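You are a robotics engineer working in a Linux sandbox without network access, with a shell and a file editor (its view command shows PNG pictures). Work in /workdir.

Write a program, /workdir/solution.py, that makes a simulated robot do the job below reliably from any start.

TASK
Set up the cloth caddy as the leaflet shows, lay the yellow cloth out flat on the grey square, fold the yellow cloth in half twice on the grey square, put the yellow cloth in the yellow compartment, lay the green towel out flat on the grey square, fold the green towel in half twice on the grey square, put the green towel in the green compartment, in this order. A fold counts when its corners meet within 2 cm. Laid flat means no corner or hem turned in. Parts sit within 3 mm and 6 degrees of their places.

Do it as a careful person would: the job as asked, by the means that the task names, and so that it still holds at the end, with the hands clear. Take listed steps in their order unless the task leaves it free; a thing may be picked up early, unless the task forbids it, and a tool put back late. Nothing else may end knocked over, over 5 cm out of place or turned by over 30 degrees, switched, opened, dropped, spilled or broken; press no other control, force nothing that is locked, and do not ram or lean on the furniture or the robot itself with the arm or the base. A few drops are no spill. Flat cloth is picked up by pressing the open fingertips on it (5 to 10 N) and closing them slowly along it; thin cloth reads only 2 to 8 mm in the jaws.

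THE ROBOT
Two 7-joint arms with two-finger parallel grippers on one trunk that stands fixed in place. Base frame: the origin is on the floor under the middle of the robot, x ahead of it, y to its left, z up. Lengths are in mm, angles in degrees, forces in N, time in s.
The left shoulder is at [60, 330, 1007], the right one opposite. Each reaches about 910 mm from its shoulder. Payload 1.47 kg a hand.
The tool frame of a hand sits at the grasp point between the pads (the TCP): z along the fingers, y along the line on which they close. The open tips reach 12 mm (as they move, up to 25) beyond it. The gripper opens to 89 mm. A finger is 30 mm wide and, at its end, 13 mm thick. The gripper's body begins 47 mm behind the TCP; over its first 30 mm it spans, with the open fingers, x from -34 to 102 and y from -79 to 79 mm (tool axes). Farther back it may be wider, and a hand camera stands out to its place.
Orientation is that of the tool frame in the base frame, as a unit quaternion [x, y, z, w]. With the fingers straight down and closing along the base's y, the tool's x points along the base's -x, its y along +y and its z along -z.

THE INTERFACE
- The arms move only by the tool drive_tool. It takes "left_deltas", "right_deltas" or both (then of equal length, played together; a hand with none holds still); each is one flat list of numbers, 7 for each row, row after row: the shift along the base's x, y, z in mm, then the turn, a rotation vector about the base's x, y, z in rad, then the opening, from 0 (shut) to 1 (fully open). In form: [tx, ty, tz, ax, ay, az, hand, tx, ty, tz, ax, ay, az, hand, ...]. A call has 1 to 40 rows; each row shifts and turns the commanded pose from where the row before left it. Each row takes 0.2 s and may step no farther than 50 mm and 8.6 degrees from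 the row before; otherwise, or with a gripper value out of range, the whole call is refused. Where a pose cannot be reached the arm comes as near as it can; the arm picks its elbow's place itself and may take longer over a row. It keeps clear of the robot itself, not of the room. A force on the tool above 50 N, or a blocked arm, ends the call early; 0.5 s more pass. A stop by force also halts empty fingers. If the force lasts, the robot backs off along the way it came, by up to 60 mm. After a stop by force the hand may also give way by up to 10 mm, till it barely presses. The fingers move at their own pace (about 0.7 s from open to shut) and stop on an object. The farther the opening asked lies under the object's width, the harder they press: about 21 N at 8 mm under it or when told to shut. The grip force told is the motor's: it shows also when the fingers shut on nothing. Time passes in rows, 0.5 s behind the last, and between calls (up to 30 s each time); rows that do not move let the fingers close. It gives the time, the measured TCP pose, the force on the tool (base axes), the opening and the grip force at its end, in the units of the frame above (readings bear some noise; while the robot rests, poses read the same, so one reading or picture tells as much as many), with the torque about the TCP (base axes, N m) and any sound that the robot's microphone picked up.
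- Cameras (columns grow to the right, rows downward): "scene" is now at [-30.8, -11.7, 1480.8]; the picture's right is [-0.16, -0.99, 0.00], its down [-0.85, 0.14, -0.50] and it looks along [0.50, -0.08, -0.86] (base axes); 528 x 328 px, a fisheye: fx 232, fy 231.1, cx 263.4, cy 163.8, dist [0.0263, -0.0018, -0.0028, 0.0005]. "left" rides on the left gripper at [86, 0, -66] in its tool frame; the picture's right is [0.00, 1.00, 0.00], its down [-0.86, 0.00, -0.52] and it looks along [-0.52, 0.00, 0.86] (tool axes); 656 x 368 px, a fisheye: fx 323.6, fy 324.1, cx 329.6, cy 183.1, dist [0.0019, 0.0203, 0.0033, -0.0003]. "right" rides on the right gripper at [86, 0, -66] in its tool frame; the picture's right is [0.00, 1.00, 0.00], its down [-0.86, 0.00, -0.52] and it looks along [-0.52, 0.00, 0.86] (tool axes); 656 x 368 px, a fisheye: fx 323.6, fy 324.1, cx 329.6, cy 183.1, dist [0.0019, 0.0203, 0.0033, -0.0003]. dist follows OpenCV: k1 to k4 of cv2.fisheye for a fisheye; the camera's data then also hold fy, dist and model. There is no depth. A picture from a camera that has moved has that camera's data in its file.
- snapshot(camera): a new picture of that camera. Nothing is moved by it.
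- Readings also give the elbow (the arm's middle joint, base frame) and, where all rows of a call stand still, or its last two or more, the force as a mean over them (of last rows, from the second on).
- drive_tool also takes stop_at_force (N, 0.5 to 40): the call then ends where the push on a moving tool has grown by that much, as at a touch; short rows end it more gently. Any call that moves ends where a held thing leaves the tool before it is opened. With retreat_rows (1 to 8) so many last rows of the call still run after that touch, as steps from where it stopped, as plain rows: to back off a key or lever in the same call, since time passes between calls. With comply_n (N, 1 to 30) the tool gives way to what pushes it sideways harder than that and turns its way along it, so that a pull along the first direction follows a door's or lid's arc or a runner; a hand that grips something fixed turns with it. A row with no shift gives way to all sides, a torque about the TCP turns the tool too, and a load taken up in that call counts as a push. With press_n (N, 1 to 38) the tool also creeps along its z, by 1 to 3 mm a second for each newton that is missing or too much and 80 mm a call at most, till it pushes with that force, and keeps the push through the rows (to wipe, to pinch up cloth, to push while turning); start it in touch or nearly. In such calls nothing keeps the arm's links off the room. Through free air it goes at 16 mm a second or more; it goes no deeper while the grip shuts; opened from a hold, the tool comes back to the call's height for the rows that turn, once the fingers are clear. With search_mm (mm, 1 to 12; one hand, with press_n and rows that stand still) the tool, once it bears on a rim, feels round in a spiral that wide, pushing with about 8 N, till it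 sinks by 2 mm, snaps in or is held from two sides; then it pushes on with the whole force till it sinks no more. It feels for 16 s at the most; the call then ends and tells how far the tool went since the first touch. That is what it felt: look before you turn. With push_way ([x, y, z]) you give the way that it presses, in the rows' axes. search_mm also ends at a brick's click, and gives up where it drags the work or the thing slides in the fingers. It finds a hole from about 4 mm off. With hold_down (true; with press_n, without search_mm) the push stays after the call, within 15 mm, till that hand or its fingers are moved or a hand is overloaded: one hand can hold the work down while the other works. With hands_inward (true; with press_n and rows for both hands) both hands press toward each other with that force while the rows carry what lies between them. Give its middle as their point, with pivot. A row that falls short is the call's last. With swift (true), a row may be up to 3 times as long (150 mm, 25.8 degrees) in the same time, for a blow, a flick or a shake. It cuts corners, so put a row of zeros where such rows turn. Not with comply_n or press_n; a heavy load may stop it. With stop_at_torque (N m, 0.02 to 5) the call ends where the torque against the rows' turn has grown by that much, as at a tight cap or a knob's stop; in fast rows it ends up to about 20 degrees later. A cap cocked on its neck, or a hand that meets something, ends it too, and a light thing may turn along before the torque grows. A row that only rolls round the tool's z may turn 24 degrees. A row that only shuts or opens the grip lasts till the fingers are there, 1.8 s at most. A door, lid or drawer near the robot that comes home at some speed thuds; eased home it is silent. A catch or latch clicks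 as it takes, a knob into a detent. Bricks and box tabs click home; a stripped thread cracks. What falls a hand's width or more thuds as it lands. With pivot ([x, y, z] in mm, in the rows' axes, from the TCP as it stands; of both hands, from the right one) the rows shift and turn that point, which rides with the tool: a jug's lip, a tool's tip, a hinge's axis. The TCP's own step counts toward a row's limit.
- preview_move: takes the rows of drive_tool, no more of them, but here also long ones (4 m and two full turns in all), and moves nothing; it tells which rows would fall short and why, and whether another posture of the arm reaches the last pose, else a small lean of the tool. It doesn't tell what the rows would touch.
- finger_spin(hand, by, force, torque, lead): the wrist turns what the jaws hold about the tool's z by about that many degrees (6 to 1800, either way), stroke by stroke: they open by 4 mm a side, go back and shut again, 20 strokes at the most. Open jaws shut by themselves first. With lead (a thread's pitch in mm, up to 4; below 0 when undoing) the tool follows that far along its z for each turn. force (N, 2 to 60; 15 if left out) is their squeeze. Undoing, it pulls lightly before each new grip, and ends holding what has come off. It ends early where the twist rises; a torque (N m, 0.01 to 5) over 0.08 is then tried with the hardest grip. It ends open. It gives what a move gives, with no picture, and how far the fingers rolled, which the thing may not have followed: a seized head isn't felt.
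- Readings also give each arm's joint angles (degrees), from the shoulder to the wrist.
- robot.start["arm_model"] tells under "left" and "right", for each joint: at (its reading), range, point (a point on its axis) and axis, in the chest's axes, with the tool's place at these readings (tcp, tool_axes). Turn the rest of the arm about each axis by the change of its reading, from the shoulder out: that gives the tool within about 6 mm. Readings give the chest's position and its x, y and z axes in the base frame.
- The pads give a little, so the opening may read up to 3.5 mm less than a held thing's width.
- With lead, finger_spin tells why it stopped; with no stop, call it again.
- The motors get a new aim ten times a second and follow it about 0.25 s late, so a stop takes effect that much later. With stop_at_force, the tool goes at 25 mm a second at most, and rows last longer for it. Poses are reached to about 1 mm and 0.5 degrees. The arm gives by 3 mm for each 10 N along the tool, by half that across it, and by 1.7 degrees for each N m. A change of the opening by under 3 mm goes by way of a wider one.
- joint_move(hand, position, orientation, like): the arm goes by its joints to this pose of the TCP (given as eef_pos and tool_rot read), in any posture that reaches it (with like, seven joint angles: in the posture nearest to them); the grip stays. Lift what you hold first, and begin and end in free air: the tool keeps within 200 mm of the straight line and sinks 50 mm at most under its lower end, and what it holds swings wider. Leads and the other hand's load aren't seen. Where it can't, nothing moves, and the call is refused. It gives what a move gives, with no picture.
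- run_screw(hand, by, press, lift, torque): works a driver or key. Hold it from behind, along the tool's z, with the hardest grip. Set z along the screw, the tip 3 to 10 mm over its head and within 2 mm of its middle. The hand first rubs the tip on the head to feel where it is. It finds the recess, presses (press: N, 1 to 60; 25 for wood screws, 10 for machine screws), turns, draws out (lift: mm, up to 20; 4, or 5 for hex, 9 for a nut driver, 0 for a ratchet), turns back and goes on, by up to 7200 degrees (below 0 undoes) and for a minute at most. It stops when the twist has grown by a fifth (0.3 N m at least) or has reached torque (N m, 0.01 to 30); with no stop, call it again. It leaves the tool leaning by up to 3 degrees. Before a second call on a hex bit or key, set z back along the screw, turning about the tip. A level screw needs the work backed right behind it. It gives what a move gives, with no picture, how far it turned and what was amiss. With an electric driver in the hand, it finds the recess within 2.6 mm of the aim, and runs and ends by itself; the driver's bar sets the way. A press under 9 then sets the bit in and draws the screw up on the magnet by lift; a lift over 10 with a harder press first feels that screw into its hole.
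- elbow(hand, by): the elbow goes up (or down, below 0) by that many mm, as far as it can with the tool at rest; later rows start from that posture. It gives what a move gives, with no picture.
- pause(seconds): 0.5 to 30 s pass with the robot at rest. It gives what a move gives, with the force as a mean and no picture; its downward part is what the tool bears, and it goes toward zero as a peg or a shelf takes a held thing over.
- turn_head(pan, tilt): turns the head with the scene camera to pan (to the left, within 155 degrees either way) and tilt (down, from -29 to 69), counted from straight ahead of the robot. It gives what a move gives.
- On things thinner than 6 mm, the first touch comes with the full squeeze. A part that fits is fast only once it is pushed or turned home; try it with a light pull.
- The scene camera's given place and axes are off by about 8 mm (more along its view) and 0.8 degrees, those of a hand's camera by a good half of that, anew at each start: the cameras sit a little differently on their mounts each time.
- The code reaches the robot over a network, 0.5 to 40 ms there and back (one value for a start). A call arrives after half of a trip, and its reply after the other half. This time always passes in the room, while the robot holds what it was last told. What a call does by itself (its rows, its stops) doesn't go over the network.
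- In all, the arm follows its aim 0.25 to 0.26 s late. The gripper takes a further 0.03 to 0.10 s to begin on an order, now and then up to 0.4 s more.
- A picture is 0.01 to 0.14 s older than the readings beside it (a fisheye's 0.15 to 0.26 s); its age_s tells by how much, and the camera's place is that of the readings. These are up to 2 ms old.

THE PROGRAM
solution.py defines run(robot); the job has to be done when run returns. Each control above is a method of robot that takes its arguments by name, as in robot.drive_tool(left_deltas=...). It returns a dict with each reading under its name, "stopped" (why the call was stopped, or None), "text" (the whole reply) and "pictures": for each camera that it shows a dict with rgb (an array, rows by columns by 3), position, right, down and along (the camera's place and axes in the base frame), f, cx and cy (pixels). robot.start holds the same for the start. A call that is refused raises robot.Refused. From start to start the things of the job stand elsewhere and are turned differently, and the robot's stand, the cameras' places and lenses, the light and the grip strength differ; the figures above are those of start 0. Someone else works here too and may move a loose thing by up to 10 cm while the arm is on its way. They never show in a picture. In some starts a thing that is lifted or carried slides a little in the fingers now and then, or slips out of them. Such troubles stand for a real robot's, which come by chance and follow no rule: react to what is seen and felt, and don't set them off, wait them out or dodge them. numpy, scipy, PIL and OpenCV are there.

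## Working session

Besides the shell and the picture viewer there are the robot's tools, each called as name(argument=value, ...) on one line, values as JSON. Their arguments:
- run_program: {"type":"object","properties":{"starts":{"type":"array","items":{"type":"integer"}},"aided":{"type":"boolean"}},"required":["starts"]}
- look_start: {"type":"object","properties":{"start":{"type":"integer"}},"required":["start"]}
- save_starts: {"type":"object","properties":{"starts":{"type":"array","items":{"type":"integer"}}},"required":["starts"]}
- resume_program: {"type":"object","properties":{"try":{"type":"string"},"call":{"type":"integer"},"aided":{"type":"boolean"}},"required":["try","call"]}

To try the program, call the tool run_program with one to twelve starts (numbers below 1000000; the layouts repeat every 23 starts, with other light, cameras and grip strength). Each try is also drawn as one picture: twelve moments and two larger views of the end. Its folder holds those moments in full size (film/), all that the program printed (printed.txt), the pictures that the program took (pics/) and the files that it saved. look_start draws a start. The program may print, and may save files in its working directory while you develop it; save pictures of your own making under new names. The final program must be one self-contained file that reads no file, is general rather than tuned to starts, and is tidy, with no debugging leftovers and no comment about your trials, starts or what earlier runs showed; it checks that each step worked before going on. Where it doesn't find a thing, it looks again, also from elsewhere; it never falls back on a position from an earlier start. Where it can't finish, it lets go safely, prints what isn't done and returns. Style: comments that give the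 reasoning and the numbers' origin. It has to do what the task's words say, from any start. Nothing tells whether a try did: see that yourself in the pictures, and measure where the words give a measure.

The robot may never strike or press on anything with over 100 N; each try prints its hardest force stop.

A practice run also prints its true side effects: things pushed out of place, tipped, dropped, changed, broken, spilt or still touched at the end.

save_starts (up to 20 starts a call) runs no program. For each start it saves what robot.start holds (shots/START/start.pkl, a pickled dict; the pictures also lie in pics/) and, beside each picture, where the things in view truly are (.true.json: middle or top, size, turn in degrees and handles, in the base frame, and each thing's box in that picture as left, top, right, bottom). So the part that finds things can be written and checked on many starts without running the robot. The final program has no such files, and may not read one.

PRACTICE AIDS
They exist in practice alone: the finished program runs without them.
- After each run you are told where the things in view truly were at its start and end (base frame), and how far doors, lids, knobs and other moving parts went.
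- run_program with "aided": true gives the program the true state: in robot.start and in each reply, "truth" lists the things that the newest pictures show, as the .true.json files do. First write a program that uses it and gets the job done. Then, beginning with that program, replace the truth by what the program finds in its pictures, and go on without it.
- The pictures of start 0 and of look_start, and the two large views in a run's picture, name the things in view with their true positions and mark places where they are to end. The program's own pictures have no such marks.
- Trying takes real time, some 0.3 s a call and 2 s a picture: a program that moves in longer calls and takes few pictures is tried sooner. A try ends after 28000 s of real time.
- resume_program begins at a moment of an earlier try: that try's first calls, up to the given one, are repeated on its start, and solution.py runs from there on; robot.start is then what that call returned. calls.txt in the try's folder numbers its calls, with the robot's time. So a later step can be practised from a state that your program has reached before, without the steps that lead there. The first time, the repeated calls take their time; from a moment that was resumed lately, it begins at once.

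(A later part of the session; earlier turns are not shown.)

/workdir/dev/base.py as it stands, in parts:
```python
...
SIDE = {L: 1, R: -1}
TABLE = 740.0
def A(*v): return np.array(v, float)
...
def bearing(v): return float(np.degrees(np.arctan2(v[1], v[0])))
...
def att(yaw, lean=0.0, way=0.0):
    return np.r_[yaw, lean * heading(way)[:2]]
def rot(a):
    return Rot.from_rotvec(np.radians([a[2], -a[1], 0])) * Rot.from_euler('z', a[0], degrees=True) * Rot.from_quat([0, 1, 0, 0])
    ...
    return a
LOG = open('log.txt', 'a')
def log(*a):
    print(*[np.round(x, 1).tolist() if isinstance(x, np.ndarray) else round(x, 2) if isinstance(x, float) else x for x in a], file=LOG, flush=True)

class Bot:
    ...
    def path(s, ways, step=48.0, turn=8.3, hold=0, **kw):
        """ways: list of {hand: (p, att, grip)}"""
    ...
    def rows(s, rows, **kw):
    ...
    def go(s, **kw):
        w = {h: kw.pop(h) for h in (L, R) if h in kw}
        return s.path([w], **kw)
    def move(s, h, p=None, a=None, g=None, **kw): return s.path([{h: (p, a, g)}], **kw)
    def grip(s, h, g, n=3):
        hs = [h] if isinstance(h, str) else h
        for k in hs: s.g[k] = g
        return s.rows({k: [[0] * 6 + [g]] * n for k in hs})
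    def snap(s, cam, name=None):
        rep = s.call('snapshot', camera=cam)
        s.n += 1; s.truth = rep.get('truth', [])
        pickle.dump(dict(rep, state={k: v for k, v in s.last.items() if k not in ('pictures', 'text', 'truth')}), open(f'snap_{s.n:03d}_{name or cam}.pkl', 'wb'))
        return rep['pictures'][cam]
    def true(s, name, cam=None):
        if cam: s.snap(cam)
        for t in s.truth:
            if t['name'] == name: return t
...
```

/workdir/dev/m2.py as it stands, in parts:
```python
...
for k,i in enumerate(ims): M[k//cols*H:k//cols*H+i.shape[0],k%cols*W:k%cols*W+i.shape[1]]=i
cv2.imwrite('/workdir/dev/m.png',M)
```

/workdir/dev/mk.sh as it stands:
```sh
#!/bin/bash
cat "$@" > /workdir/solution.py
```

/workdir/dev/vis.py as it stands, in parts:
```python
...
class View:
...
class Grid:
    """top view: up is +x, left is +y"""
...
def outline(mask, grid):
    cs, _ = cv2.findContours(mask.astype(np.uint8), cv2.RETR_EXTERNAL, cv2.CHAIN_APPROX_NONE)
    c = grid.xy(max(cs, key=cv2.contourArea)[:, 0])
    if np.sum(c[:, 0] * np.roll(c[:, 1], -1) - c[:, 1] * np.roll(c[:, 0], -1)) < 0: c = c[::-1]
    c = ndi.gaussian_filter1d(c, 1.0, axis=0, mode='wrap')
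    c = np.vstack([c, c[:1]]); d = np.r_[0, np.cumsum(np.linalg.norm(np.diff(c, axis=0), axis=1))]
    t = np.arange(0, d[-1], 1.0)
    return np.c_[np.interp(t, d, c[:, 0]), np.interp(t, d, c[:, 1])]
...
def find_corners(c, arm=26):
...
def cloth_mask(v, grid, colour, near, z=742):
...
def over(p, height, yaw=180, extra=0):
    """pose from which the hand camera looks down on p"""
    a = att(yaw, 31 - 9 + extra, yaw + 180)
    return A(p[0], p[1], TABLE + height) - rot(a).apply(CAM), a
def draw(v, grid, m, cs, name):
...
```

run_program(starts=[0,1,2,5,6,7,15,22], aided=true)

```text
start 0: the program ran to its end; ended at 31 s after 19 calls; force stops 0; side effects: none; picture: runs/007_start0/film.png
truly, at the start (base frame, mm): divider middle [739.0, -521.0, 770.0], turned -7.0 degrees; yellow marker peg middle [590.0, -596.0, 761.0], turned 106.0 degrees; green marker peg middle [582.0, -530.0, 761.0], turned 14.0 degrees; yellow cloth middle [539.0, 218.0, 762.0]; grey square top [605.0, -5.0, 740.0], turned -90.0 degrees; yellow compartment top [526.0, -300.0, 744.0], turned -90.0 degrees; green towel middle [786.0, 354.0, 759.0]; green compartment top [714.0, -300.0, 744.0], turned -90.0 degrees; marker holder middle [525.0, -480.0, 749.0], turned -90.0 degrees
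truly, at the end (base frame, mm): divider middle [739.0, -521.0, 770.0], turned -7.0 degrees; yellow marker peg middle [590.0, -596.0, 761.0], turned 106.0 degrees; green marker peg middle [582.0, -530.0, 761.0], turned 14.0 degrees; yellow cloth middle [539.0, 218.0, 762.0]; grey square top [605.0, -5.0, 740.0], turned -90.0 degrees; yellow compartment top [526.0, -300.0, 744.0], turned -90.0 degrees; green towel middle [786.0, 354.0, 759.0]; green compartment top [714.0, -300.0, 744.0], turned -90.0 degrees; marker holder middle [525.0, -480.0, 749.0], turned -90.0 degrees; cloth caddy middle [620.0, -313.0, 762.0], turned -90.0 degrees; slotted rest middle [739.0, -521.0, 748.0], turned -7.0 degrees; leaflet middle [937.0, -44.0, 873.0], turned -87.0 degrees

start 1: the program ran to its end; ended at 23 s after 19 calls; force stops 0; side effects: none; picture: runs/007_start1/film.png
truly, at the start (base frame, mm): divider middle [724.0, -602.0, 770.0], turned -1.0 degrees; yellow marker peg middle [625.0, -657.0, 761.0], turned -112.0 degrees; green marker peg middle [431.0, -628.0, 761.0], turned -150.0 degrees; yellow cloth middle [537.0, 207.0, 757.0]; grey square top [605.0, -105.0, 740.0], turned -90.0 degrees; yellow compartment top [526.0, -400.0, 744.0], turned -90.0 degrees; green towel middle [773.0, 208.0, 758.0]; green compartment top [714.0, -400.0, 744.0], turned -90.0 degrees; marker holder middle [525.0, -580.0, 749.0], turned -90.0 degrees
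truly, at the end (base frame, mm): divider middle [724.0, -602.0, 770.0], turned -1.0 degrees; yellow marker peg middle [625.0, -657.0, 761.0], turned -112.0 degrees; green marker peg middle [431.0, -628.0, 761.0], turned -150.0 degrees; yellow cloth middle [537.0, 207.0, 757.0]; grey square top [605.0, -105.0, 740.0], turned -90.0 degrees; yellow compartment top [526.0, -400.0, 744.0], turned -90.0 degrees; green towel middle [773.0, 208.0, 758.0]; green compartment top [714.0, -400.0, 744.0], turned -90.0 degrees; marker holder middle [525.0, -580.0, 749.0], turned -90.0 degrees; cloth caddy middle [620.0, -413.0, 762.0], turned -90.0 degrees; slotted rest middle [724.0, -602.0, 748.0], turned -1.0 degrees; leaflet middle [941.0, -176.0, 873.0], turned -91.0 degrees

start 2: the program ran to its end; ended at 28 s after 19 calls; force stops 0; side effects: none; picture: runs/007_start2/film.png
truly, at the start (base frame, mm): divider middle [714.0, -561.0, 770.0], turned 34.0 degrees; yellow marker peg middle [417.0, -567.0, 761.0], turned -145.0 degrees; green marker peg middle [548.0, -619.0, 751.0], turned -39.0 degrees; yellow cloth middle [536.0, 214.0, 755.0]; grey square top [605.0, -55.0, 740.0], turned -90.0 degrees; yellow compartment top [526.0, -350.0, 744.0], turned -90.0 degrees; green towel middle [789.0, 264.0, 757.0]; green compartment top [714.0, -350.0, 744.0], turned -90.0 degrees; cloth caddy middle [620.0, -363.0, 762.0], turned -90.0 degrees
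truly, at the end (base frame, mm): divider middle [714.0, -561.0, 770.0], turned 34.0 degrees; yellow marker peg middle [417.0, -567.0, 761.0], turned -145.0 degrees; green marker peg middle [548.0, -619.0, 751.0], turned -39.0 degrees; yellow cloth middle [536.0, 214.0, 755.0]; grey square top [605.0, -55.0, 740.0], turned -90.0 degrees; yellow compartment top [526.0, -350.0, 744.0], turned -90.0 degrees; green towel middle [789.0, 264.0, 757.0]; green compartment top [714.0, -350.0, 744.0], turned -90.0 degrees; marker holder middle [568.0, -562.0, 749.0], turned -123.0 degrees; cloth caddy middle [620.0, -363.0, 762.0], turned -90.0 degrees; slotted rest middle [714.0, -561.0, 748.0], turned 34.0 degrees; leaflet middle [931.0, -230.0, 873.0], turned -93.0 degrees

start 5: the program ran to its end; ended at 29 s after 19 calls; force stops 0; side effects: none; picture: runs/007_start5/film.png
truly, at the start (base frame, mm): divider middle [776.0, -426.0, 770.0], turned -3.0 degrees; yellow marker peg middle [614.0, -488.0, 751.0], turned -170.0 degrees; green marker peg middle [729.0, -565.0, 761.0], turned 67.0 degrees; yellow cloth middle [552.0, 352.0, 759.0]; grey square top [605.0, 45.0, 740.0], turned -90.0 degrees; yellow compartment top [526.0, -250.0, 744.0], turned -90.0 degrees; green towel middle [785.0, 368.0, 760.0]; green compartment top [714.0, -250.0, 744.0], turned -90.0 degrees; marker holder middle [575.0, -426.0, 749.0], turned -75.0 degrees
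truly, at the end (base frame, mm): divider middle [776.0, -426.0, 770.0], turned -3.0 degrees; yellow marker peg middle [614.0, -488.0, 751.0], turned -170.0 degrees; green marker peg middle [729.0, -565.0, 761.0], turned 67.0 degrees; yellow cloth middle [552.0, 352.0, 759.0]; grey square top [605.0, 45.0, 740.0], turned -90.0 degrees; yellow compartment top [526.0, -250.0, 744.0], turned -90.0 degrees; green towel middle [785.0, 368.0, 760.0]; green compartment top [714.0, -250.0, 744.0], turned -90.0 degrees; marker holder middle [575.0, -426.0, 749.0], turned -75.0 degrees; cloth caddy middle [620.0, -263.0, 762.0], turned -90.0 degrees; slotted rest middle [776.0, -426.0, 748.0], turned -3.0 degrees; leaflet middle [930.0, -32.0, 873.0], turned -88.0 degrees

start 6: the program ran to its end; ended at 24 s after 19 calls; force stops 0; side effects: none; picture: runs/007_start6/film.png
truly, at the start (base frame, mm): divider middle [684.0, -604.0, 770.0], turned 28.0 degrees; yellow marker peg middle [536.0, -552.0, 751.0], turned 172.0 degrees; green marker peg middle [498.0, -684.0, 761.0], turned 165.0 degrees; yellow cloth middle [538.0, 152.0, 756.0]; grey square top [605.0, -105.0, 740.0], turned -90.0 degrees; yellow compartment top [526.0, -400.0, 744.0], turned -90.0 degrees; green towel middle [792.0, 206.0, 758.0]; green compartment top [714.0, -400.0, 744.0], turned -90.0 degrees; marker holder middle [502.0, -590.0, 749.0], turned -103.0 degrees
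truly, at the end (base frame, mm): divider middle [684.0, -604.0, 770.0], turned 28.0 degrees; yellow marker peg middle [536.0, -552.0, 751.0], turned 172.0 degrees; green marker peg middle [498.0, -684.0, 761.0], turned 165.0 degrees; yellow cloth middle [538.0, 152.0, 756.0]; grey square top [605.0, -105.0, 740.0], turned -90.0 degrees; yellow compartment top [526.0, -400.0, 744.0], turned -90.0 degrees; green towel middle [792.0, 206.0, 758.0]; green compartment top [714.0, -400.0, 744.0], turned -90.0 degrees; marker holder middle [502.0, -590.0, 749.0], turned -103.0 degrees; cloth caddy middle [620.0, -413.0, 762.0], turned -90.0 degrees; slotted rest middle [684.0, -604.0, 748.0], turned 28.0 degrees

start 7: the program ran to its end; ended at 29 s after 19 calls; force stops 0; side effects: none; picture: runs/007_start7/film.png
truly, at the start (base frame, mm): divider middle [679.0, -523.0, 770.0], turned -1.0 degrees; yellow marker peg middle [655.0, -598.0, 761.0], turned -159.0 degrees; green marker peg middle [485.0, -611.0, 751.0], turned 4.0 degrees; yellow cloth middle [553.0, 172.0, 758.0]; grey square top [605.0, -55.0, 740.0], turned -90.0 degrees; yellow compartment top [526.0, -350.0, 744.0], turned -90.0 degrees; green towel middle [770.0, 283.0, 758.0]; green compartment top [714.0, -350.0, 744.0], turned -90.0 degrees; cloth caddy middle [620.0, -363.0, 762.0], turned -90.0 degrees; marker holder middle [480.0, -546.0, 749.0], turned -86.0 degrees
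truly, at the end (base frame, mm): divider middle [679.0, -523.0, 770.0], turned -1.0 degrees; yellow marker peg middle [655.0, -598.0, 761.0], turned -159.0 degrees; green marker peg middle [485.0, -611.0, 751.0], turned 4.0 degrees; yellow cloth middle [553.0, 172.0, 758.0]; grey square top [605.0, -55.0, 740.0], turned -90.0 degrees; yellow compartment top [526.0, -350.0, 744.0], turned -90.0 degrees; green towel middle [770.0, 283.0, 758.0]; green compartment top [714.0, -350.0, 744.0], turned -90.0 degrees; marker holder middle [480.0, -546.0, 749.0], turned -86.0 degrees; slotted rest middle [679.0, -523.0, 748.0], turned -1.0 degrees; cloth caddy middle [620.0, -363.0, 762.0], turned -90.0 degrees; leaflet middle [950.0, -119.0, 873.0], turned -93.0 degrees

start 15: the program ran to its end; ended at 29 s after 19 calls; force stops 0; side effects: none; picture: runs/007_start15/film.png
truly, at the start (base frame, mm): divider middle [680.0, -446.0, 770.0], turned -6.0 degrees; yellow marker peg middle [539.0, -537.0, 761.0], turned -168.0 degrees; green marker peg middle [458.0, -406.0, 751.0], turned 28.0 degrees; yellow cloth middle [540.0, 296.0, 756.0]; grey square top [605.0, 45.0, 740.0], turned -90.0 degrees; yellow compartment top [526.0, -250.0, 744.0], turned -90.0 degrees; green towel middle [791.0, 350.0, 759.0]; green compartment top [714.0, -250.0, 744.0], turned -90.0 degrees; cloth caddy middle [620.0, -263.0, 762.0], turned -90.0 degrees; marker holder middle [480.0, -465.0, 749.0], turned -69.0 degrees
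truly, at the end (base frame, mm): divider middle [680.0, -446.0, 770.0], turned -6.0 degrees; yellow marker peg middle [539.0, -537.0, 761.0], turned -168.0 degrees; green marker peg middle [458.0, -406.0, 751.0], turned 28.0 degrees; yellow cloth middle [540.0, 296.0, 756.0]; grey square top [605.0, 45.0, 740.0], turned -90.0 degrees; yellow compartment top [526.0, -250.0, 744.0], turned -90.0 degrees; green towel middle [791.0, 350.0, 759.0]; green compartment top [714.0, -250.0, 744.0], turned -90.0 degrees; marker holder middle [480.0, -465.0, 749.0], turned -69.0 degrees; slotted rest middle [680.0, -446.0, 748.0], turned -6.0 degrees; cloth caddy middle [620.0, -263.0, 762.0], turned -90.0 degrees; leaflet middle [959.0, -3.0, 873.0], turned -94.0 degrees

start 22: the program ran to its end; ended at 27 s after 19 calls; force stops 0; side effects: none; picture: runs/007_start22/film.png
truly, at the start (base frame, mm): divider middle [721.0, -524.0, 770.0], turned 11.0 degrees; yellow marker peg middle [618.0, -579.0, 761.0], turned 19.0 degrees; green marker peg middle [568.0, -661.0, 761.0], turned -18.0 degrees; yellow cloth middle [544.0, 277.0, 760.0]; grey square top [605.0, -55.0, 740.0], turned -90.0 degrees; yellow compartment top [526.0, -350.0, 744.0], turned -90.0 degrees; green towel middle [794.0, 297.0, 759.0]; green compartment top [714.0, -350.0, 744.0], turned -90.0 degrees; marker holder middle [525.0, -530.0, 749.0], turned -90.0 degrees
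truly, at the end (base frame, mm): divider middle [721.0, -524.0, 770.0], turned 11.0 degrees; yellow marker peg middle [618.0, -579.0, 761.0], turned 19.0 degrees; green marker peg middle [568.0, -661.0, 761.0], turned -18.0 degrees; yellow cloth middle [544.0, 277.0, 760.0]; grey square top [605.0, -55.0, 740.0], turned -90.0 degrees; yellow compartment top [526.0, -350.0, 744.0], turned -90.0 degrees; green towel middle [794.0, 297.0, 759.0]; green compartment top [714.0, -350.0, 744.0], turned -90.0 degrees; marker holder middle [525.0, -530.0, 749.0], turned -90.0 degrees; cloth caddy middle [620.0, -363.0, 762.0], turned -90.0 degrees; slotted rest middle [721.0, -524.0, 748.0], turned 11.0 degrees; leaflet middle [952.0, -44.0, 873.0], turned -92.0 degrees
```

```bash
cd /workdir; cat runs/007*/log.txt | head -20; cat > dev/t1.py <<'E'
import glob
exec(open('/workdir/dev/base.py').read().replace("open('log.txt', 'a')","__import__('sys').stdout")); exec(open('/workdir/dev/vis.py').read())
ims=[]
for f in sorted(glob.glob('runs/007*/snap_*_[yg].pkl')):
    r=pickle.load(open(f,'rb')); v=View(r['pictures']['left']); col='yellow' if f.endswith('y.pkl') else 'green'
    c=np.array([t for t in r['truth'] if t['name'].startswith(col) and 'corners' in t][0]['centre'])
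    G=Grid(c,190); m=cloth_mask(v,G,col,c); cs=find_corners(outline(m,G)); draw(v,G,m,cs,'dev/t.png'); ims.append(cv2.imread('dev/t.png'))
cv2.imwrite('dev/m.png',np.vstack([np.hstack(ims[i:i+4]) for i in range(0,16,4)]))
E
python3 dev/t1.py
```

```text
SHORT right [605.0, 50.0, 976.6] [90.0, -0.0, -22.0] [595.7, 37.4, 1000.0] 18.77 [36.4, 59.4, 23.2, 22.3, -36.5, 108.4, 112.6]
SHORT left [605.0, -60.0, 976.6] [270.0, 0.0, 22.0] [592.4, -44.4, 1002.3] 19.49 [40.1, 58.7, 8.3, 22.2, -23.9, 106.8, 110.2]
SHORT left [605.0, -160.0, 976.6] [270.0, 0.0, 22.0] [569.5, -124.4, 1054.9] 59.63 [38.9, 56.0, 41.2, 24.1, -51.0, 102.0, 81.9]
SHORT left [605.0, -119.0, 1004.0] [90.0, -0.0, -0.0] [574.2, -121.6, 1047.0] 102.51 [40.2, 55.2, 27.8, 24.2, -37.1, 99.5, 60.5]
SHORT right [605.0, 100.0, 976.6] [90.0, -0.0, -22.0] [583.2, 77.1, 1023.0] 35.54 [48.4, 57.2, -20.4, 23.1, 1.1, 102.5, 92.0]
SHORT left [605.0, -10.0, 976.6] [270.0, 0.0, 22.0] [600.6, -5.7, 979.1] 3.11 [36.5, 61.4, 13.4, 21.1, -29.3, 110.9, 123.9]
SHORT left [605.0, -110.0, 976.6] [270.0, 0.0, 22.0] [580.0, -86.7, 1030.3] 40.62 [39.8, 57.9, 26.8, 21.0, -39.1, 105.2, 95.2]
SHORT left [605.0, -110.0, 976.6] [270.0, 0.0, 22.0] [580.2, -86.4, 1028.5] 40.15 [40.2, 58.3, 25.3, 20.2, -37.8, 105.4, 95.2]
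SHORT right [605.0, 100.0, 976.6] [90.0, -0.0, -22.0] [582.6, 76.9, 1020.1] 35.06 [39.4, 57.2, 21.8, 23.3, -34.3, 104.8, 99.8]
SHORT left [605.0, -10.0, 976.6] [270.0, 0.0, 22.0] [601.8, -5.7, 980.0] 4.01 [36.8, 61.1, 10.7, 21.4, -26.9, 110.3, 122.5]
SHORT left [605.0, -160.0, 976.6] [270.0, 0.0, 22.0] [569.8, -122.6, 1052.1] 57.99 [43.3, 56.3, 22.4, 20.7, -35.4, 101.1, 80.2]
SHORT left [605.0, -119.0, 1004.0] [90.0, -0.0, -0.0] [570.9, -121.3, 1047.6] 112.17 [42.6, 56.2, 22.0, 21.5, -33.6, 100.6, 69.1]
SHORT left [605.0, -110.0, 976.6] [270.0, 0.0, 22.0] [578.9, -86.9, 1029.3] 39.97 [41.5, 57.9, 18.7, 20.3, -32.3, 104.9, 94.6]
```

View /workdir/dev/m.png

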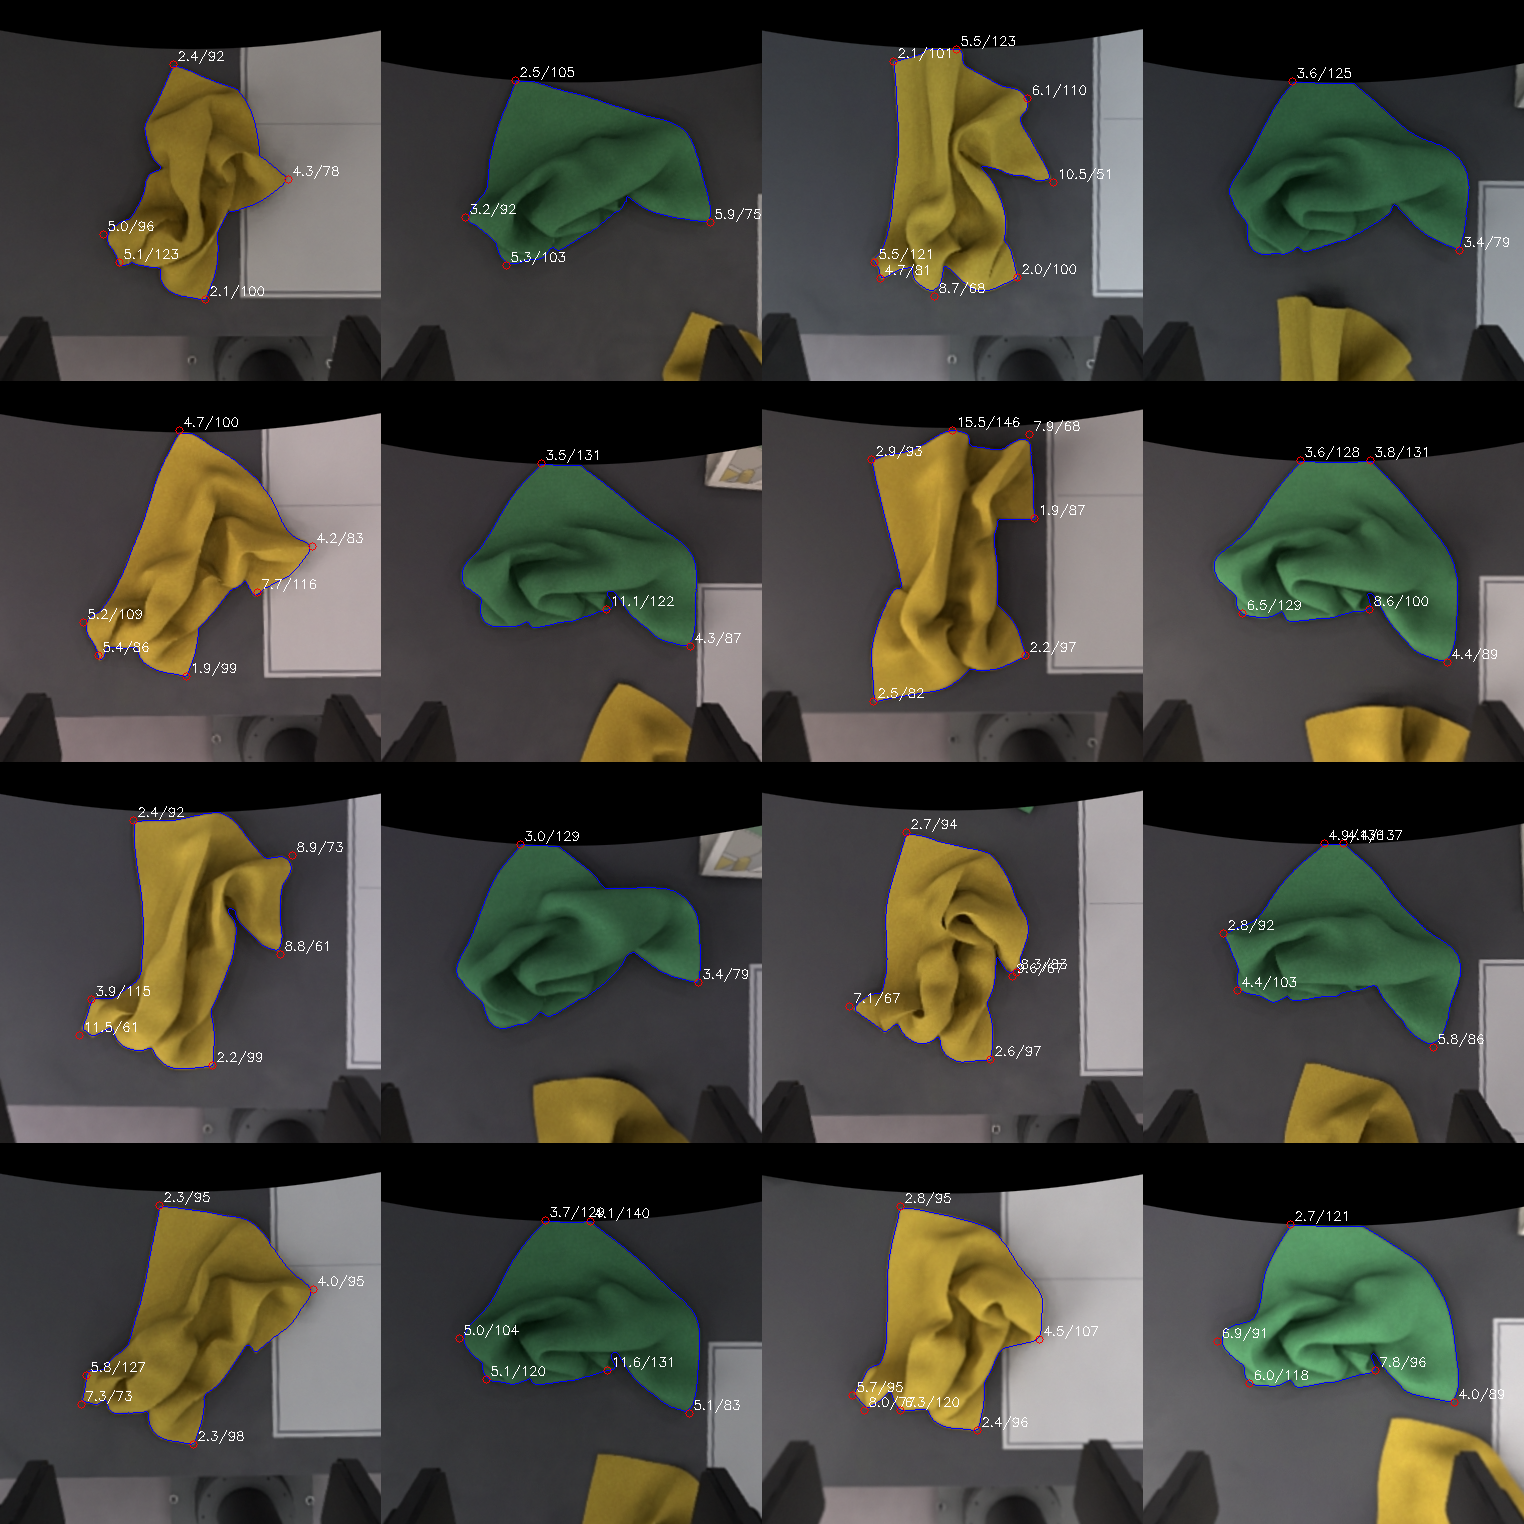

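```bash
cd /workdir; sed -i 's/31 - 9 + extra/29 + extra/' dev/vis.py; cat > dev/e5.py <<'E'

def azim(h, p): return bearing(np.asarray(p)[:2] - A(60, 330 * SIDE[h]))
def pick_yaw(h, p, yaw):
    mid = 180 + azim(h, p)
    return mid + (yaw - mid + 90) % 180 - 90
def tip_pose(p, a, z): return A(p[0], p[1], z) - rot(a).apply(A(0, 0, 25))
def pinch(b, h, p, a, w, f=7, n=8):
    lift = 15 * np.sin(np.radians(np.linalg.norm(a[1:])))
    b.path([{h: (tip_pose(p, a, TABLE + 70), a, w / 89)}, {h: (tip_pose(p, a, TABLE + lift + 10),)}])
    b.move(h, tip_pose(p, a, TABLE + lift - 8), stop_at_force=3)
    t0 = b.last['time']
    r = b.rows({h: [[0]*6+[g] for g in np.linspace(w / 89,0,n)] + [[0]*7]*1}, press_n=f, push_way=[0, 0, -1]); b.g[h] = 0
    log('pinch', r[h+'_eef_pos'], 'open', r[h+'_opening'], 't', t0, r['time'])
def run(robot):
    b = Bot(robot); b.truth = robot.start['truth']
    k = [442, 531, 383, 457, 453, 440, 384, 438].index(int(robot.start['left_eef_pos'][0]))
    col = 'yellow' if k % 2 == 0 else 'green'; name = 'yellow cloth' if k % 2 == 0 else 'green towel'
    c = np.array(b.true(name)['centre']); sq = np.array(b.true('grey square')['top'])
    P = [(30, 45, 0, 0), (22, 30, 0, 0), (30, 45, 30, 0), (25, 45, 0, 90)]
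    P = P[k // 2:] + P[:k // 2]
    b.go(left=(A(500, 250, 1050), att(180)), right=(A(400, -450, 1000), att(180)))
    for t in range(4):
        b.go(left=over(c - A(50, 0, 0) * (c[0] > 700), 380 if t else 350, extra=8 * (c[0] > 700)))
        v = View(b.snap(L, 'top')); G = Grid(c, 250); m = cloth_mask(v, G, col, c); cs = find_corners(outline(m, G)); draw(v, G, m, cs, f'top{t}.png')
        if t == 3: break
        q = cs[0]; inset, w, lean, turn = P[t]
        if t == 0 and col == 'green':
            lean, turn = 35, 0; q = max(cs, key=lambda q: q['tip'][0])
        p = q['tip'] + inset * q['inward']
        yaw = pick_yaw(L, p, bearing(q['inward']) + turn)
        a = att(yaw, lean, yaw + 180)
        log('trial', t, col, 'tip', q['tip'], 'cost', float(q['cost']), 'inset,w,lean,turn', (inset, w, lean, turn), a)
        pinch(b, L, p, a, w)
        b.move(L, b.p[L] + A(0, 0, 70), step=25); b.snap(L, 'held'); log('lifted', b.last['left_opening'], b.last['left_finger_force'])
        if b.last['left_opening'] < 1: b.move(L, None, None, 1); continue
        x = 540 if col == 'yellow' else 640; y = sq[1] - 100 if col == 'yellow' else sq[1] - 160
        b.path([{L: (A(b.p[L][0] * .5 + 250, b.p[L][1], 1050),)}, {L: (A(x - 20, y + 20, 1130), att(90, 30, -90))}], hold=2)
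        b.snap('scene')
        b.path([{L: (A(x, y + 150, 930), att(90, 20, -90))}, {L: (A(x, y + 280, 810),)}, {L: (A(x, y + 350, 775),)}], step=35)
        b.grip(L, 0.5, 2); b.move(L, b.p[L] + A(0, 30, 70))
        c = A(x, y + 180, 0)
E
dev/mk.sh dev/base.py dev/vis.py dev/e5.py
```

```text
(no output)
```

run_program(starts=[0,1,2,3,4,5,6,7])

```text
start 0: the program crashed; ended at 0 s after 0 calls; force stops 0; side effects: none; picture: runs/008_start0/film.png
truly, at the start (base frame, mm): divider middle [739.0, -521.0, 770.0], turned -7.0 degrees; yellow marker peg middle [590.0, -596.0, 761.0], turned 106.0 degrees; green marker peg middle [582.0, -530.0, 761.0], turned 14.0 degrees; yellow cloth middle [539.0, 218.0, 762.0]; grey square top [605.0, -5.0, 740.0], turned -90.0 degrees; yellow compartment top [526.0, -300.0, 744.0], turned -90.0 degrees; green towel middle [786.0, 354.0, 759.0]; green compartment top [714.0, -300.0, 744.0], turned -90.0 degrees; marker holder middle [525.0, -480.0, 749.0], turned -90.0 degrees
truly, at the end (base frame, mm): divider middle [739.0, -521.0, 770.0], turned -7.0 degrees; yellow marker peg middle [590.0, -596.0, 761.0], turned 106.0 degrees; green marker peg middle [582.0, -530.0, 761.0], turned 14.0 degrees; yellow cloth middle [539.0, 218.0, 762.0]; grey square top [605.0, -5.0, 740.0], turned -90.0 degrees; yellow compartment top [526.0, -300.0, 744.0], turned -90.0 degrees; green towel middle [786.0, 354.0, 759.0]; green compartment top [714.0, -300.0, 744.0], turned -90.0 degrees; marker holder middle [525.0, -480.0, 749.0], turned -90.0 degrees
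Traceback (most recent call last):
  File "solution.py", line 202, in run
    b = Bot(robot); b.truth = robot.start['truth']
                              ~~~~~~~~~~~^^^^^^^^^
KeyError: 'truth'

start 1: the program crashed; ended at 0 s after 0 calls; force stops 0; side effects: none; picture: runs/008_start1/film.png
truly, at the start (base frame, mm): divider middle [724.0, -602.0, 770.0], turned -1.0 degrees; yellow marker peg middle [625.0, -657.0, 761.0], turned -112.0 degrees; green marker peg middle [431.0, -628.0, 761.0], turned -150.0 degrees; yellow cloth middle [537.0, 207.0, 757.0]; grey square top [605.0, -105.0, 740.0], turned -90.0 degrees; yellow compartment top [526.0, -400.0, 744.0], turned -90.0 degrees; green towel middle [773.0, 208.0, 758.0]; green compartment top [714.0, -400.0, 744.0], turned -90.0 degrees; marker holder middle [525.0, -580.0, 749.0], turned -90.0 degrees
truly, at the end (base frame, mm): divider middle [724.0, -602.0, 770.0], turned -1.0 degrees; yellow marker peg middle [625.0, -657.0, 761.0], turned -112.0 degrees; green marker peg middle [431.0, -628.0, 761.0], turned -150.0 degrees; yellow cloth middle [537.0, 207.0, 757.0]; grey square top [605.0, -105.0, 740.0], turned -90.0 degrees; yellow compartment top [526.0, -400.0, 744.0], turned -90.0 degrees; green towel middle [773.0, 208.0, 758.0]; green compartment top [714.0, -400.0, 744.0], turned -90.0 degrees; marker holder middle [525.0, -580.0, 749.0], turned -90.0 degrees
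Traceback (most recent call last):
  File "solution.py", line 202, in run
    b = Bot(robot); b.truth = robot.start['truth']
                              ~~~~~~~~~~~^^^^^^^^^
KeyError: 'truth'

start 2: the program crashed; ended at 0 s after 0 calls; force stops 0; side effects: none; picture: runs/008_start2/film.png
truly, at the start (base frame, mm): divider middle [714.0, -561.0, 770.0], turned 34.0 degrees; yellow marker peg middle [417.0, -567.0, 761.0], turned -145.0 degrees; green marker peg middle [548.0, -619.0, 751.0], turned -39.0 degrees; yellow cloth middle [536.0, 214.0, 755.0]; grey square top [605.0, -55.0, 740.0], turned -90.0 degrees; yellow compartment top [526.0, -350.0, 744.0], turned -90.0 degrees; green towel middle [789.0, 264.0, 757.0]; green compartment top [714.0, -350.0, 744.0], turned -90.0 degrees; cloth caddy middle [620.0, -363.0, 762.0], turned -90.0 degrees
truly, at the end (base frame, mm): divider middle [714.0, -561.0, 770.0], turned 34.0 degrees; yellow marker peg middle [417.0, -567.0, 761.0], turned -145.0 degrees; green marker peg middle [548.0, -619.0, 751.0], turned -39.0 degrees; yellow cloth middle [536.0, 214.0, 755.0]; grey square top [605.0, -55.0, 740.0], turned -90.0 degrees; yellow compartment top [526.0, -350.0, 744.0], turned -90.0 degrees; green towel middle [789.0, 264.0, 757.0]; green compartment top [714.0, -350.0, 744.0], turned -90.0 degrees; cloth caddy middle [620.0, -363.0, 762.0], turned -90.0 degrees
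Traceback (most recent call last):
  File "solution.py", line 202, in run
    b = Bot(robot); b.truth = robot.start['truth']
                              ~~~~~~~~~~~^^^^^^^^^
KeyError: 'truth'

start 3: the program crashed; ended at 0 s after 0 calls; force stops 0; side effects: none; picture: runs/008_start3/film.png
truly, at the start (base frame, mm): divider middle [739.0, -569.0, 770.0], turned -24.0 degrees; yellow marker peg middle [510.0, -583.0, 761.0], turned -26.0 degrees; green marker peg middle [438.0, -555.0, 761.0], turned 67.0 degrees; yellow cloth middle [514.0, 287.0, 757.0]; grey square top [605.0, -55.0, 740.0], turned -90.0 degrees; yellow compartment top [526.0, -350.0, 744.0], turned -90.0 degrees; green towel middle [769.0, 258.0, 758.0]; green compartment top [714.0, -350.0, 744.0], turned -90.0 degrees; marker holder middle [525.0, -530.0, 749.0], turned -90.0 degrees
truly, at the end (base frame, mm): divider middle [739.0, -569.0, 770.0], turned -24.0 degrees; yellow marker peg middle [510.0, -583.0, 761.0], turned -26.0 degrees; green marker peg middle [438.0, -555.0, 761.0], turned 67.0 degrees; yellow cloth middle [514.0, 287.0, 757.0]; grey square top [605.0, -55.0, 740.0], turned -90.0 degrees; yellow compartment top [526.0, -350.0, 744.0], turned -90.0 degrees; green towel middle [769.0, 258.0, 758.0]; green compartment top [714.0, -350.0, 744.0], turned -90.0 degrees; marker holder middle [525.0, -530.0, 749.0], turned -90.0 degrees
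Traceback (most recent call last):
  File "solution.py", line 202, in run
    b = Bot(robot); b.truth = robot.start['truth']
                              ~~~~~~~~~~~^^^^^^^^^
KeyError: 'truth'

start 4: the program crashed; ended at 0 s after 0 calls; force stops 0; side effects: none; picture: runs/008_start4/film.png
truly, at the start (base frame, mm): divider middle [729.0, -552.0, 770.0], turned -1.0 degrees; yellow marker peg middle [555.0, -589.0, 761.0], turned -112.0 degrees; green marker peg middle [453.0, -551.0, 761.0], turned 149.0 degrees; yellow cloth middle [547.0, 284.0, 758.0]; grey square top [605.0, -55.0, 740.0], turned -90.0 degrees; yellow compartment top [526.0, -350.0, 744.0], turned -90.0 degrees; green towel middle [781.0, 273.0, 759.0]; green compartment top [714.0, -350.0, 744.0], turned -90.0 degrees; marker holder middle [525.0, -530.0, 749.0], turned -90.0 degrees
truly, at the end (base frame, mm): divider middle [729.0, -552.0, 770.0], turned -1.0 degrees; yellow marker peg middle [555.0, -589.0, 761.0], turned -112.0 degrees; green marker peg middle [453.0, -551.0, 761.0], turned 149.0 degrees; yellow cloth middle [547.0, 284.0, 758.0]; grey square top [605.0, -55.0, 740.0], turned -90.0 degrees; yellow compartment top [526.0, -350.0, 744.0], turned -90.0 degrees; green towel middle [781.0, 273.0, 759.0]; green compartment top [714.0, -350.0, 744.0], turned -90.0 degrees; marker holder middle [525.0, -530.0, 749.0], turned -90.0 degrees
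Traceback (most recent call last):
  File "solution.py", line 202, in run
    b = Bot(robot); b.truth = robot.start['truth']
                              ~~~~~~~~~~~^^^^^^^^^
KeyError: 'truth'

start 5: the program crashed; ended at 0 s after 0 calls; force stops 0; side effects: none; picture: runs/008_start5/film.png
truly, at the start (base frame, mm): divider middle [776.0, -426.0, 770.0], turned -3.0 degrees; yellow marker peg middle [614.0, -488.0, 751.0], turned -170.0 degrees; green marker peg middle [729.0, -565.0, 761.0], turned 67.0 degrees; yellow cloth middle [552.0, 352.0, 759.0]; grey square top [605.0, 45.0, 740.0], turned -90.0 degrees; yellow compartment top [526.0, -250.0, 744.0], turned -90.0 degrees; green towel middle [785.0, 368.0, 760.0]; green compartment top [714.0, -250.0, 744.0], turned -90.0 degrees; marker holder middle [575.0, -426.0, 749.0], turned -75.0 degrees
truly, at the end (base frame, mm): divider middle [776.0, -426.0, 770.0], turned -3.0 degrees; yellow marker peg middle [614.0, -488.0, 751.0], turned -170.0 degrees; green marker peg middle [729.0, -565.0, 761.0], turned 67.0 degrees; yellow cloth middle [552.0, 352.0, 759.0]; grey square top [605.0, 45.0, 740.0], turned -90.0 degrees; yellow compartment top [526.0, -250.0, 744.0], turned -90.0 degrees; green towel middle [785.0, 368.0, 760.0]; green compartment top [714.0, -250.0, 744.0], turned -90.0 degrees; marker holder middle [575.0, -426.0, 749.0], turned -75.0 degrees
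Traceback (most recent call last):
  File "solution.py", line 202, in run
    b = Bot(robot); b.truth = robot.start['truth']
                              ~~~~~~~~~~~^^^^^^^^^
KeyError: 'truth'

start 6: the program crashed; ended at 0 s after 0 calls; force stops 0; side effects: none; picture: runs/008_start6/film.png
truly, at the start (base frame, mm): divider middle [684.0, -604.0, 770.0], turned 28.0 degrees; yellow marker peg middle [536.0, -552.0, 751.0], turned 172.0 degrees; green marker peg middle [498.0, -684.0, 761.0], turned 165.0 degrees; yellow cloth middle [538.0, 152.0, 756.0]; grey square top [605.0, -105.0, 740.0], turned -90.0 degrees; yellow compartment top [526.0, -400.0, 744.0], turned -90.0 degrees; green towel middle [792.0, 206.0, 758.0]; green compartment top [714.0, -400.0, 744.0], turned -90.0 degrees; marker holder middle [502.0, -590.0, 749.0], turned -103.0 degrees
truly, at the end (base frame, mm): divider middle [684.0, -604.0, 770.0], turned 28.0 degrees; yellow marker peg middle [536.0, -552.0, 751.0], turned 172.0 degrees; green marker peg middle [498.0, -684.0, 761.0], turned 165.0 degrees; yellow cloth middle [538.0, 152.0, 756.0]; grey square top [605.0, -105.0, 740.0], turned -90.0 degrees; yellow compartment top [526.0, -400.0, 744.0], turned -90.0 degrees; green towel middle [792.0, 206.0, 758.0]; green compartment top [714.0, -400.0, 744.0], turned -90.0 degrees; marker holder middle [502.0, -590.0, 749.0], turned -103.0 degrees
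Traceback (most recent call last):
  File "solution.py", line 202, in run
    b = Bot(robot); b.truth = robot.start['truth']
                              ~~~~~~~~~~~^^^^^^^^^
KeyError: 'truth'

start 7: the program crashed; ended at 0 s after 0 calls; force stops 0; side effects: none; picture: runs/008_start7/film.png
truly, at the start (base frame, mm): divider middle [679.0, -523.0, 770.0], turned -1.0 degrees; yellow marker peg middle [655.0, -598.0, 761.0], turned -159.0 degrees; green marker peg middle [485.0, -611.0, 751.0], turned 4.0 degrees; yellow cloth middle [553.0, 172.0, 758.0]; grey square top [605.0, -55.0, 740.0], turned -90.0 degrees; yellow compartment top [526.0, -350.0, 744.0], turned -90.0 degrees; green towel middle [770.0, 283.0, 758.0]; green compartment top [714.0, -350.0, 744.0], turned -90.0 degrees; cloth caddy middle [620.0, -363.0, 762.0], turned -90.0 degrees; marker holder middle [480.0, -546.0, 749.0], turned -86.0 degrees
truly, at the end (base frame, mm): divider middle [679.0, -523.0, 770.0], turned -1.0 degrees; yellow marker peg middle [655.0, -598.0, 761.0], turned -159.0 degrees; green marker peg middle [485.0, -611.0, 751.0], turned 4.0 degrees; yellow cloth middle [553.0, 172.0, 758.0]; grey square top [605.0, -55.0, 740.0], turned -90.0 degrees; yellow compartment top [526.0, -350.0, 744.0], turned -90.0 degrees; green towel middle [770.0, 283.0, 758.0]; green compartment top [714.0, -350.0, 744.0], turned -90.0 degrees; cloth caddy middle [620.0, -363.0, 762.0], turned -90.0 degrees; marker holder middle [480.0, -546.0, 749.0], turned -86.0 degrees
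Traceback (most recent call last):
  File "solution.py", line 202, in run
    b = Bot(robot); b.truth = robot.start['truth']
                              ~~~~~~~~~~~^^^^^^^^^
KeyError: 'truth'
```

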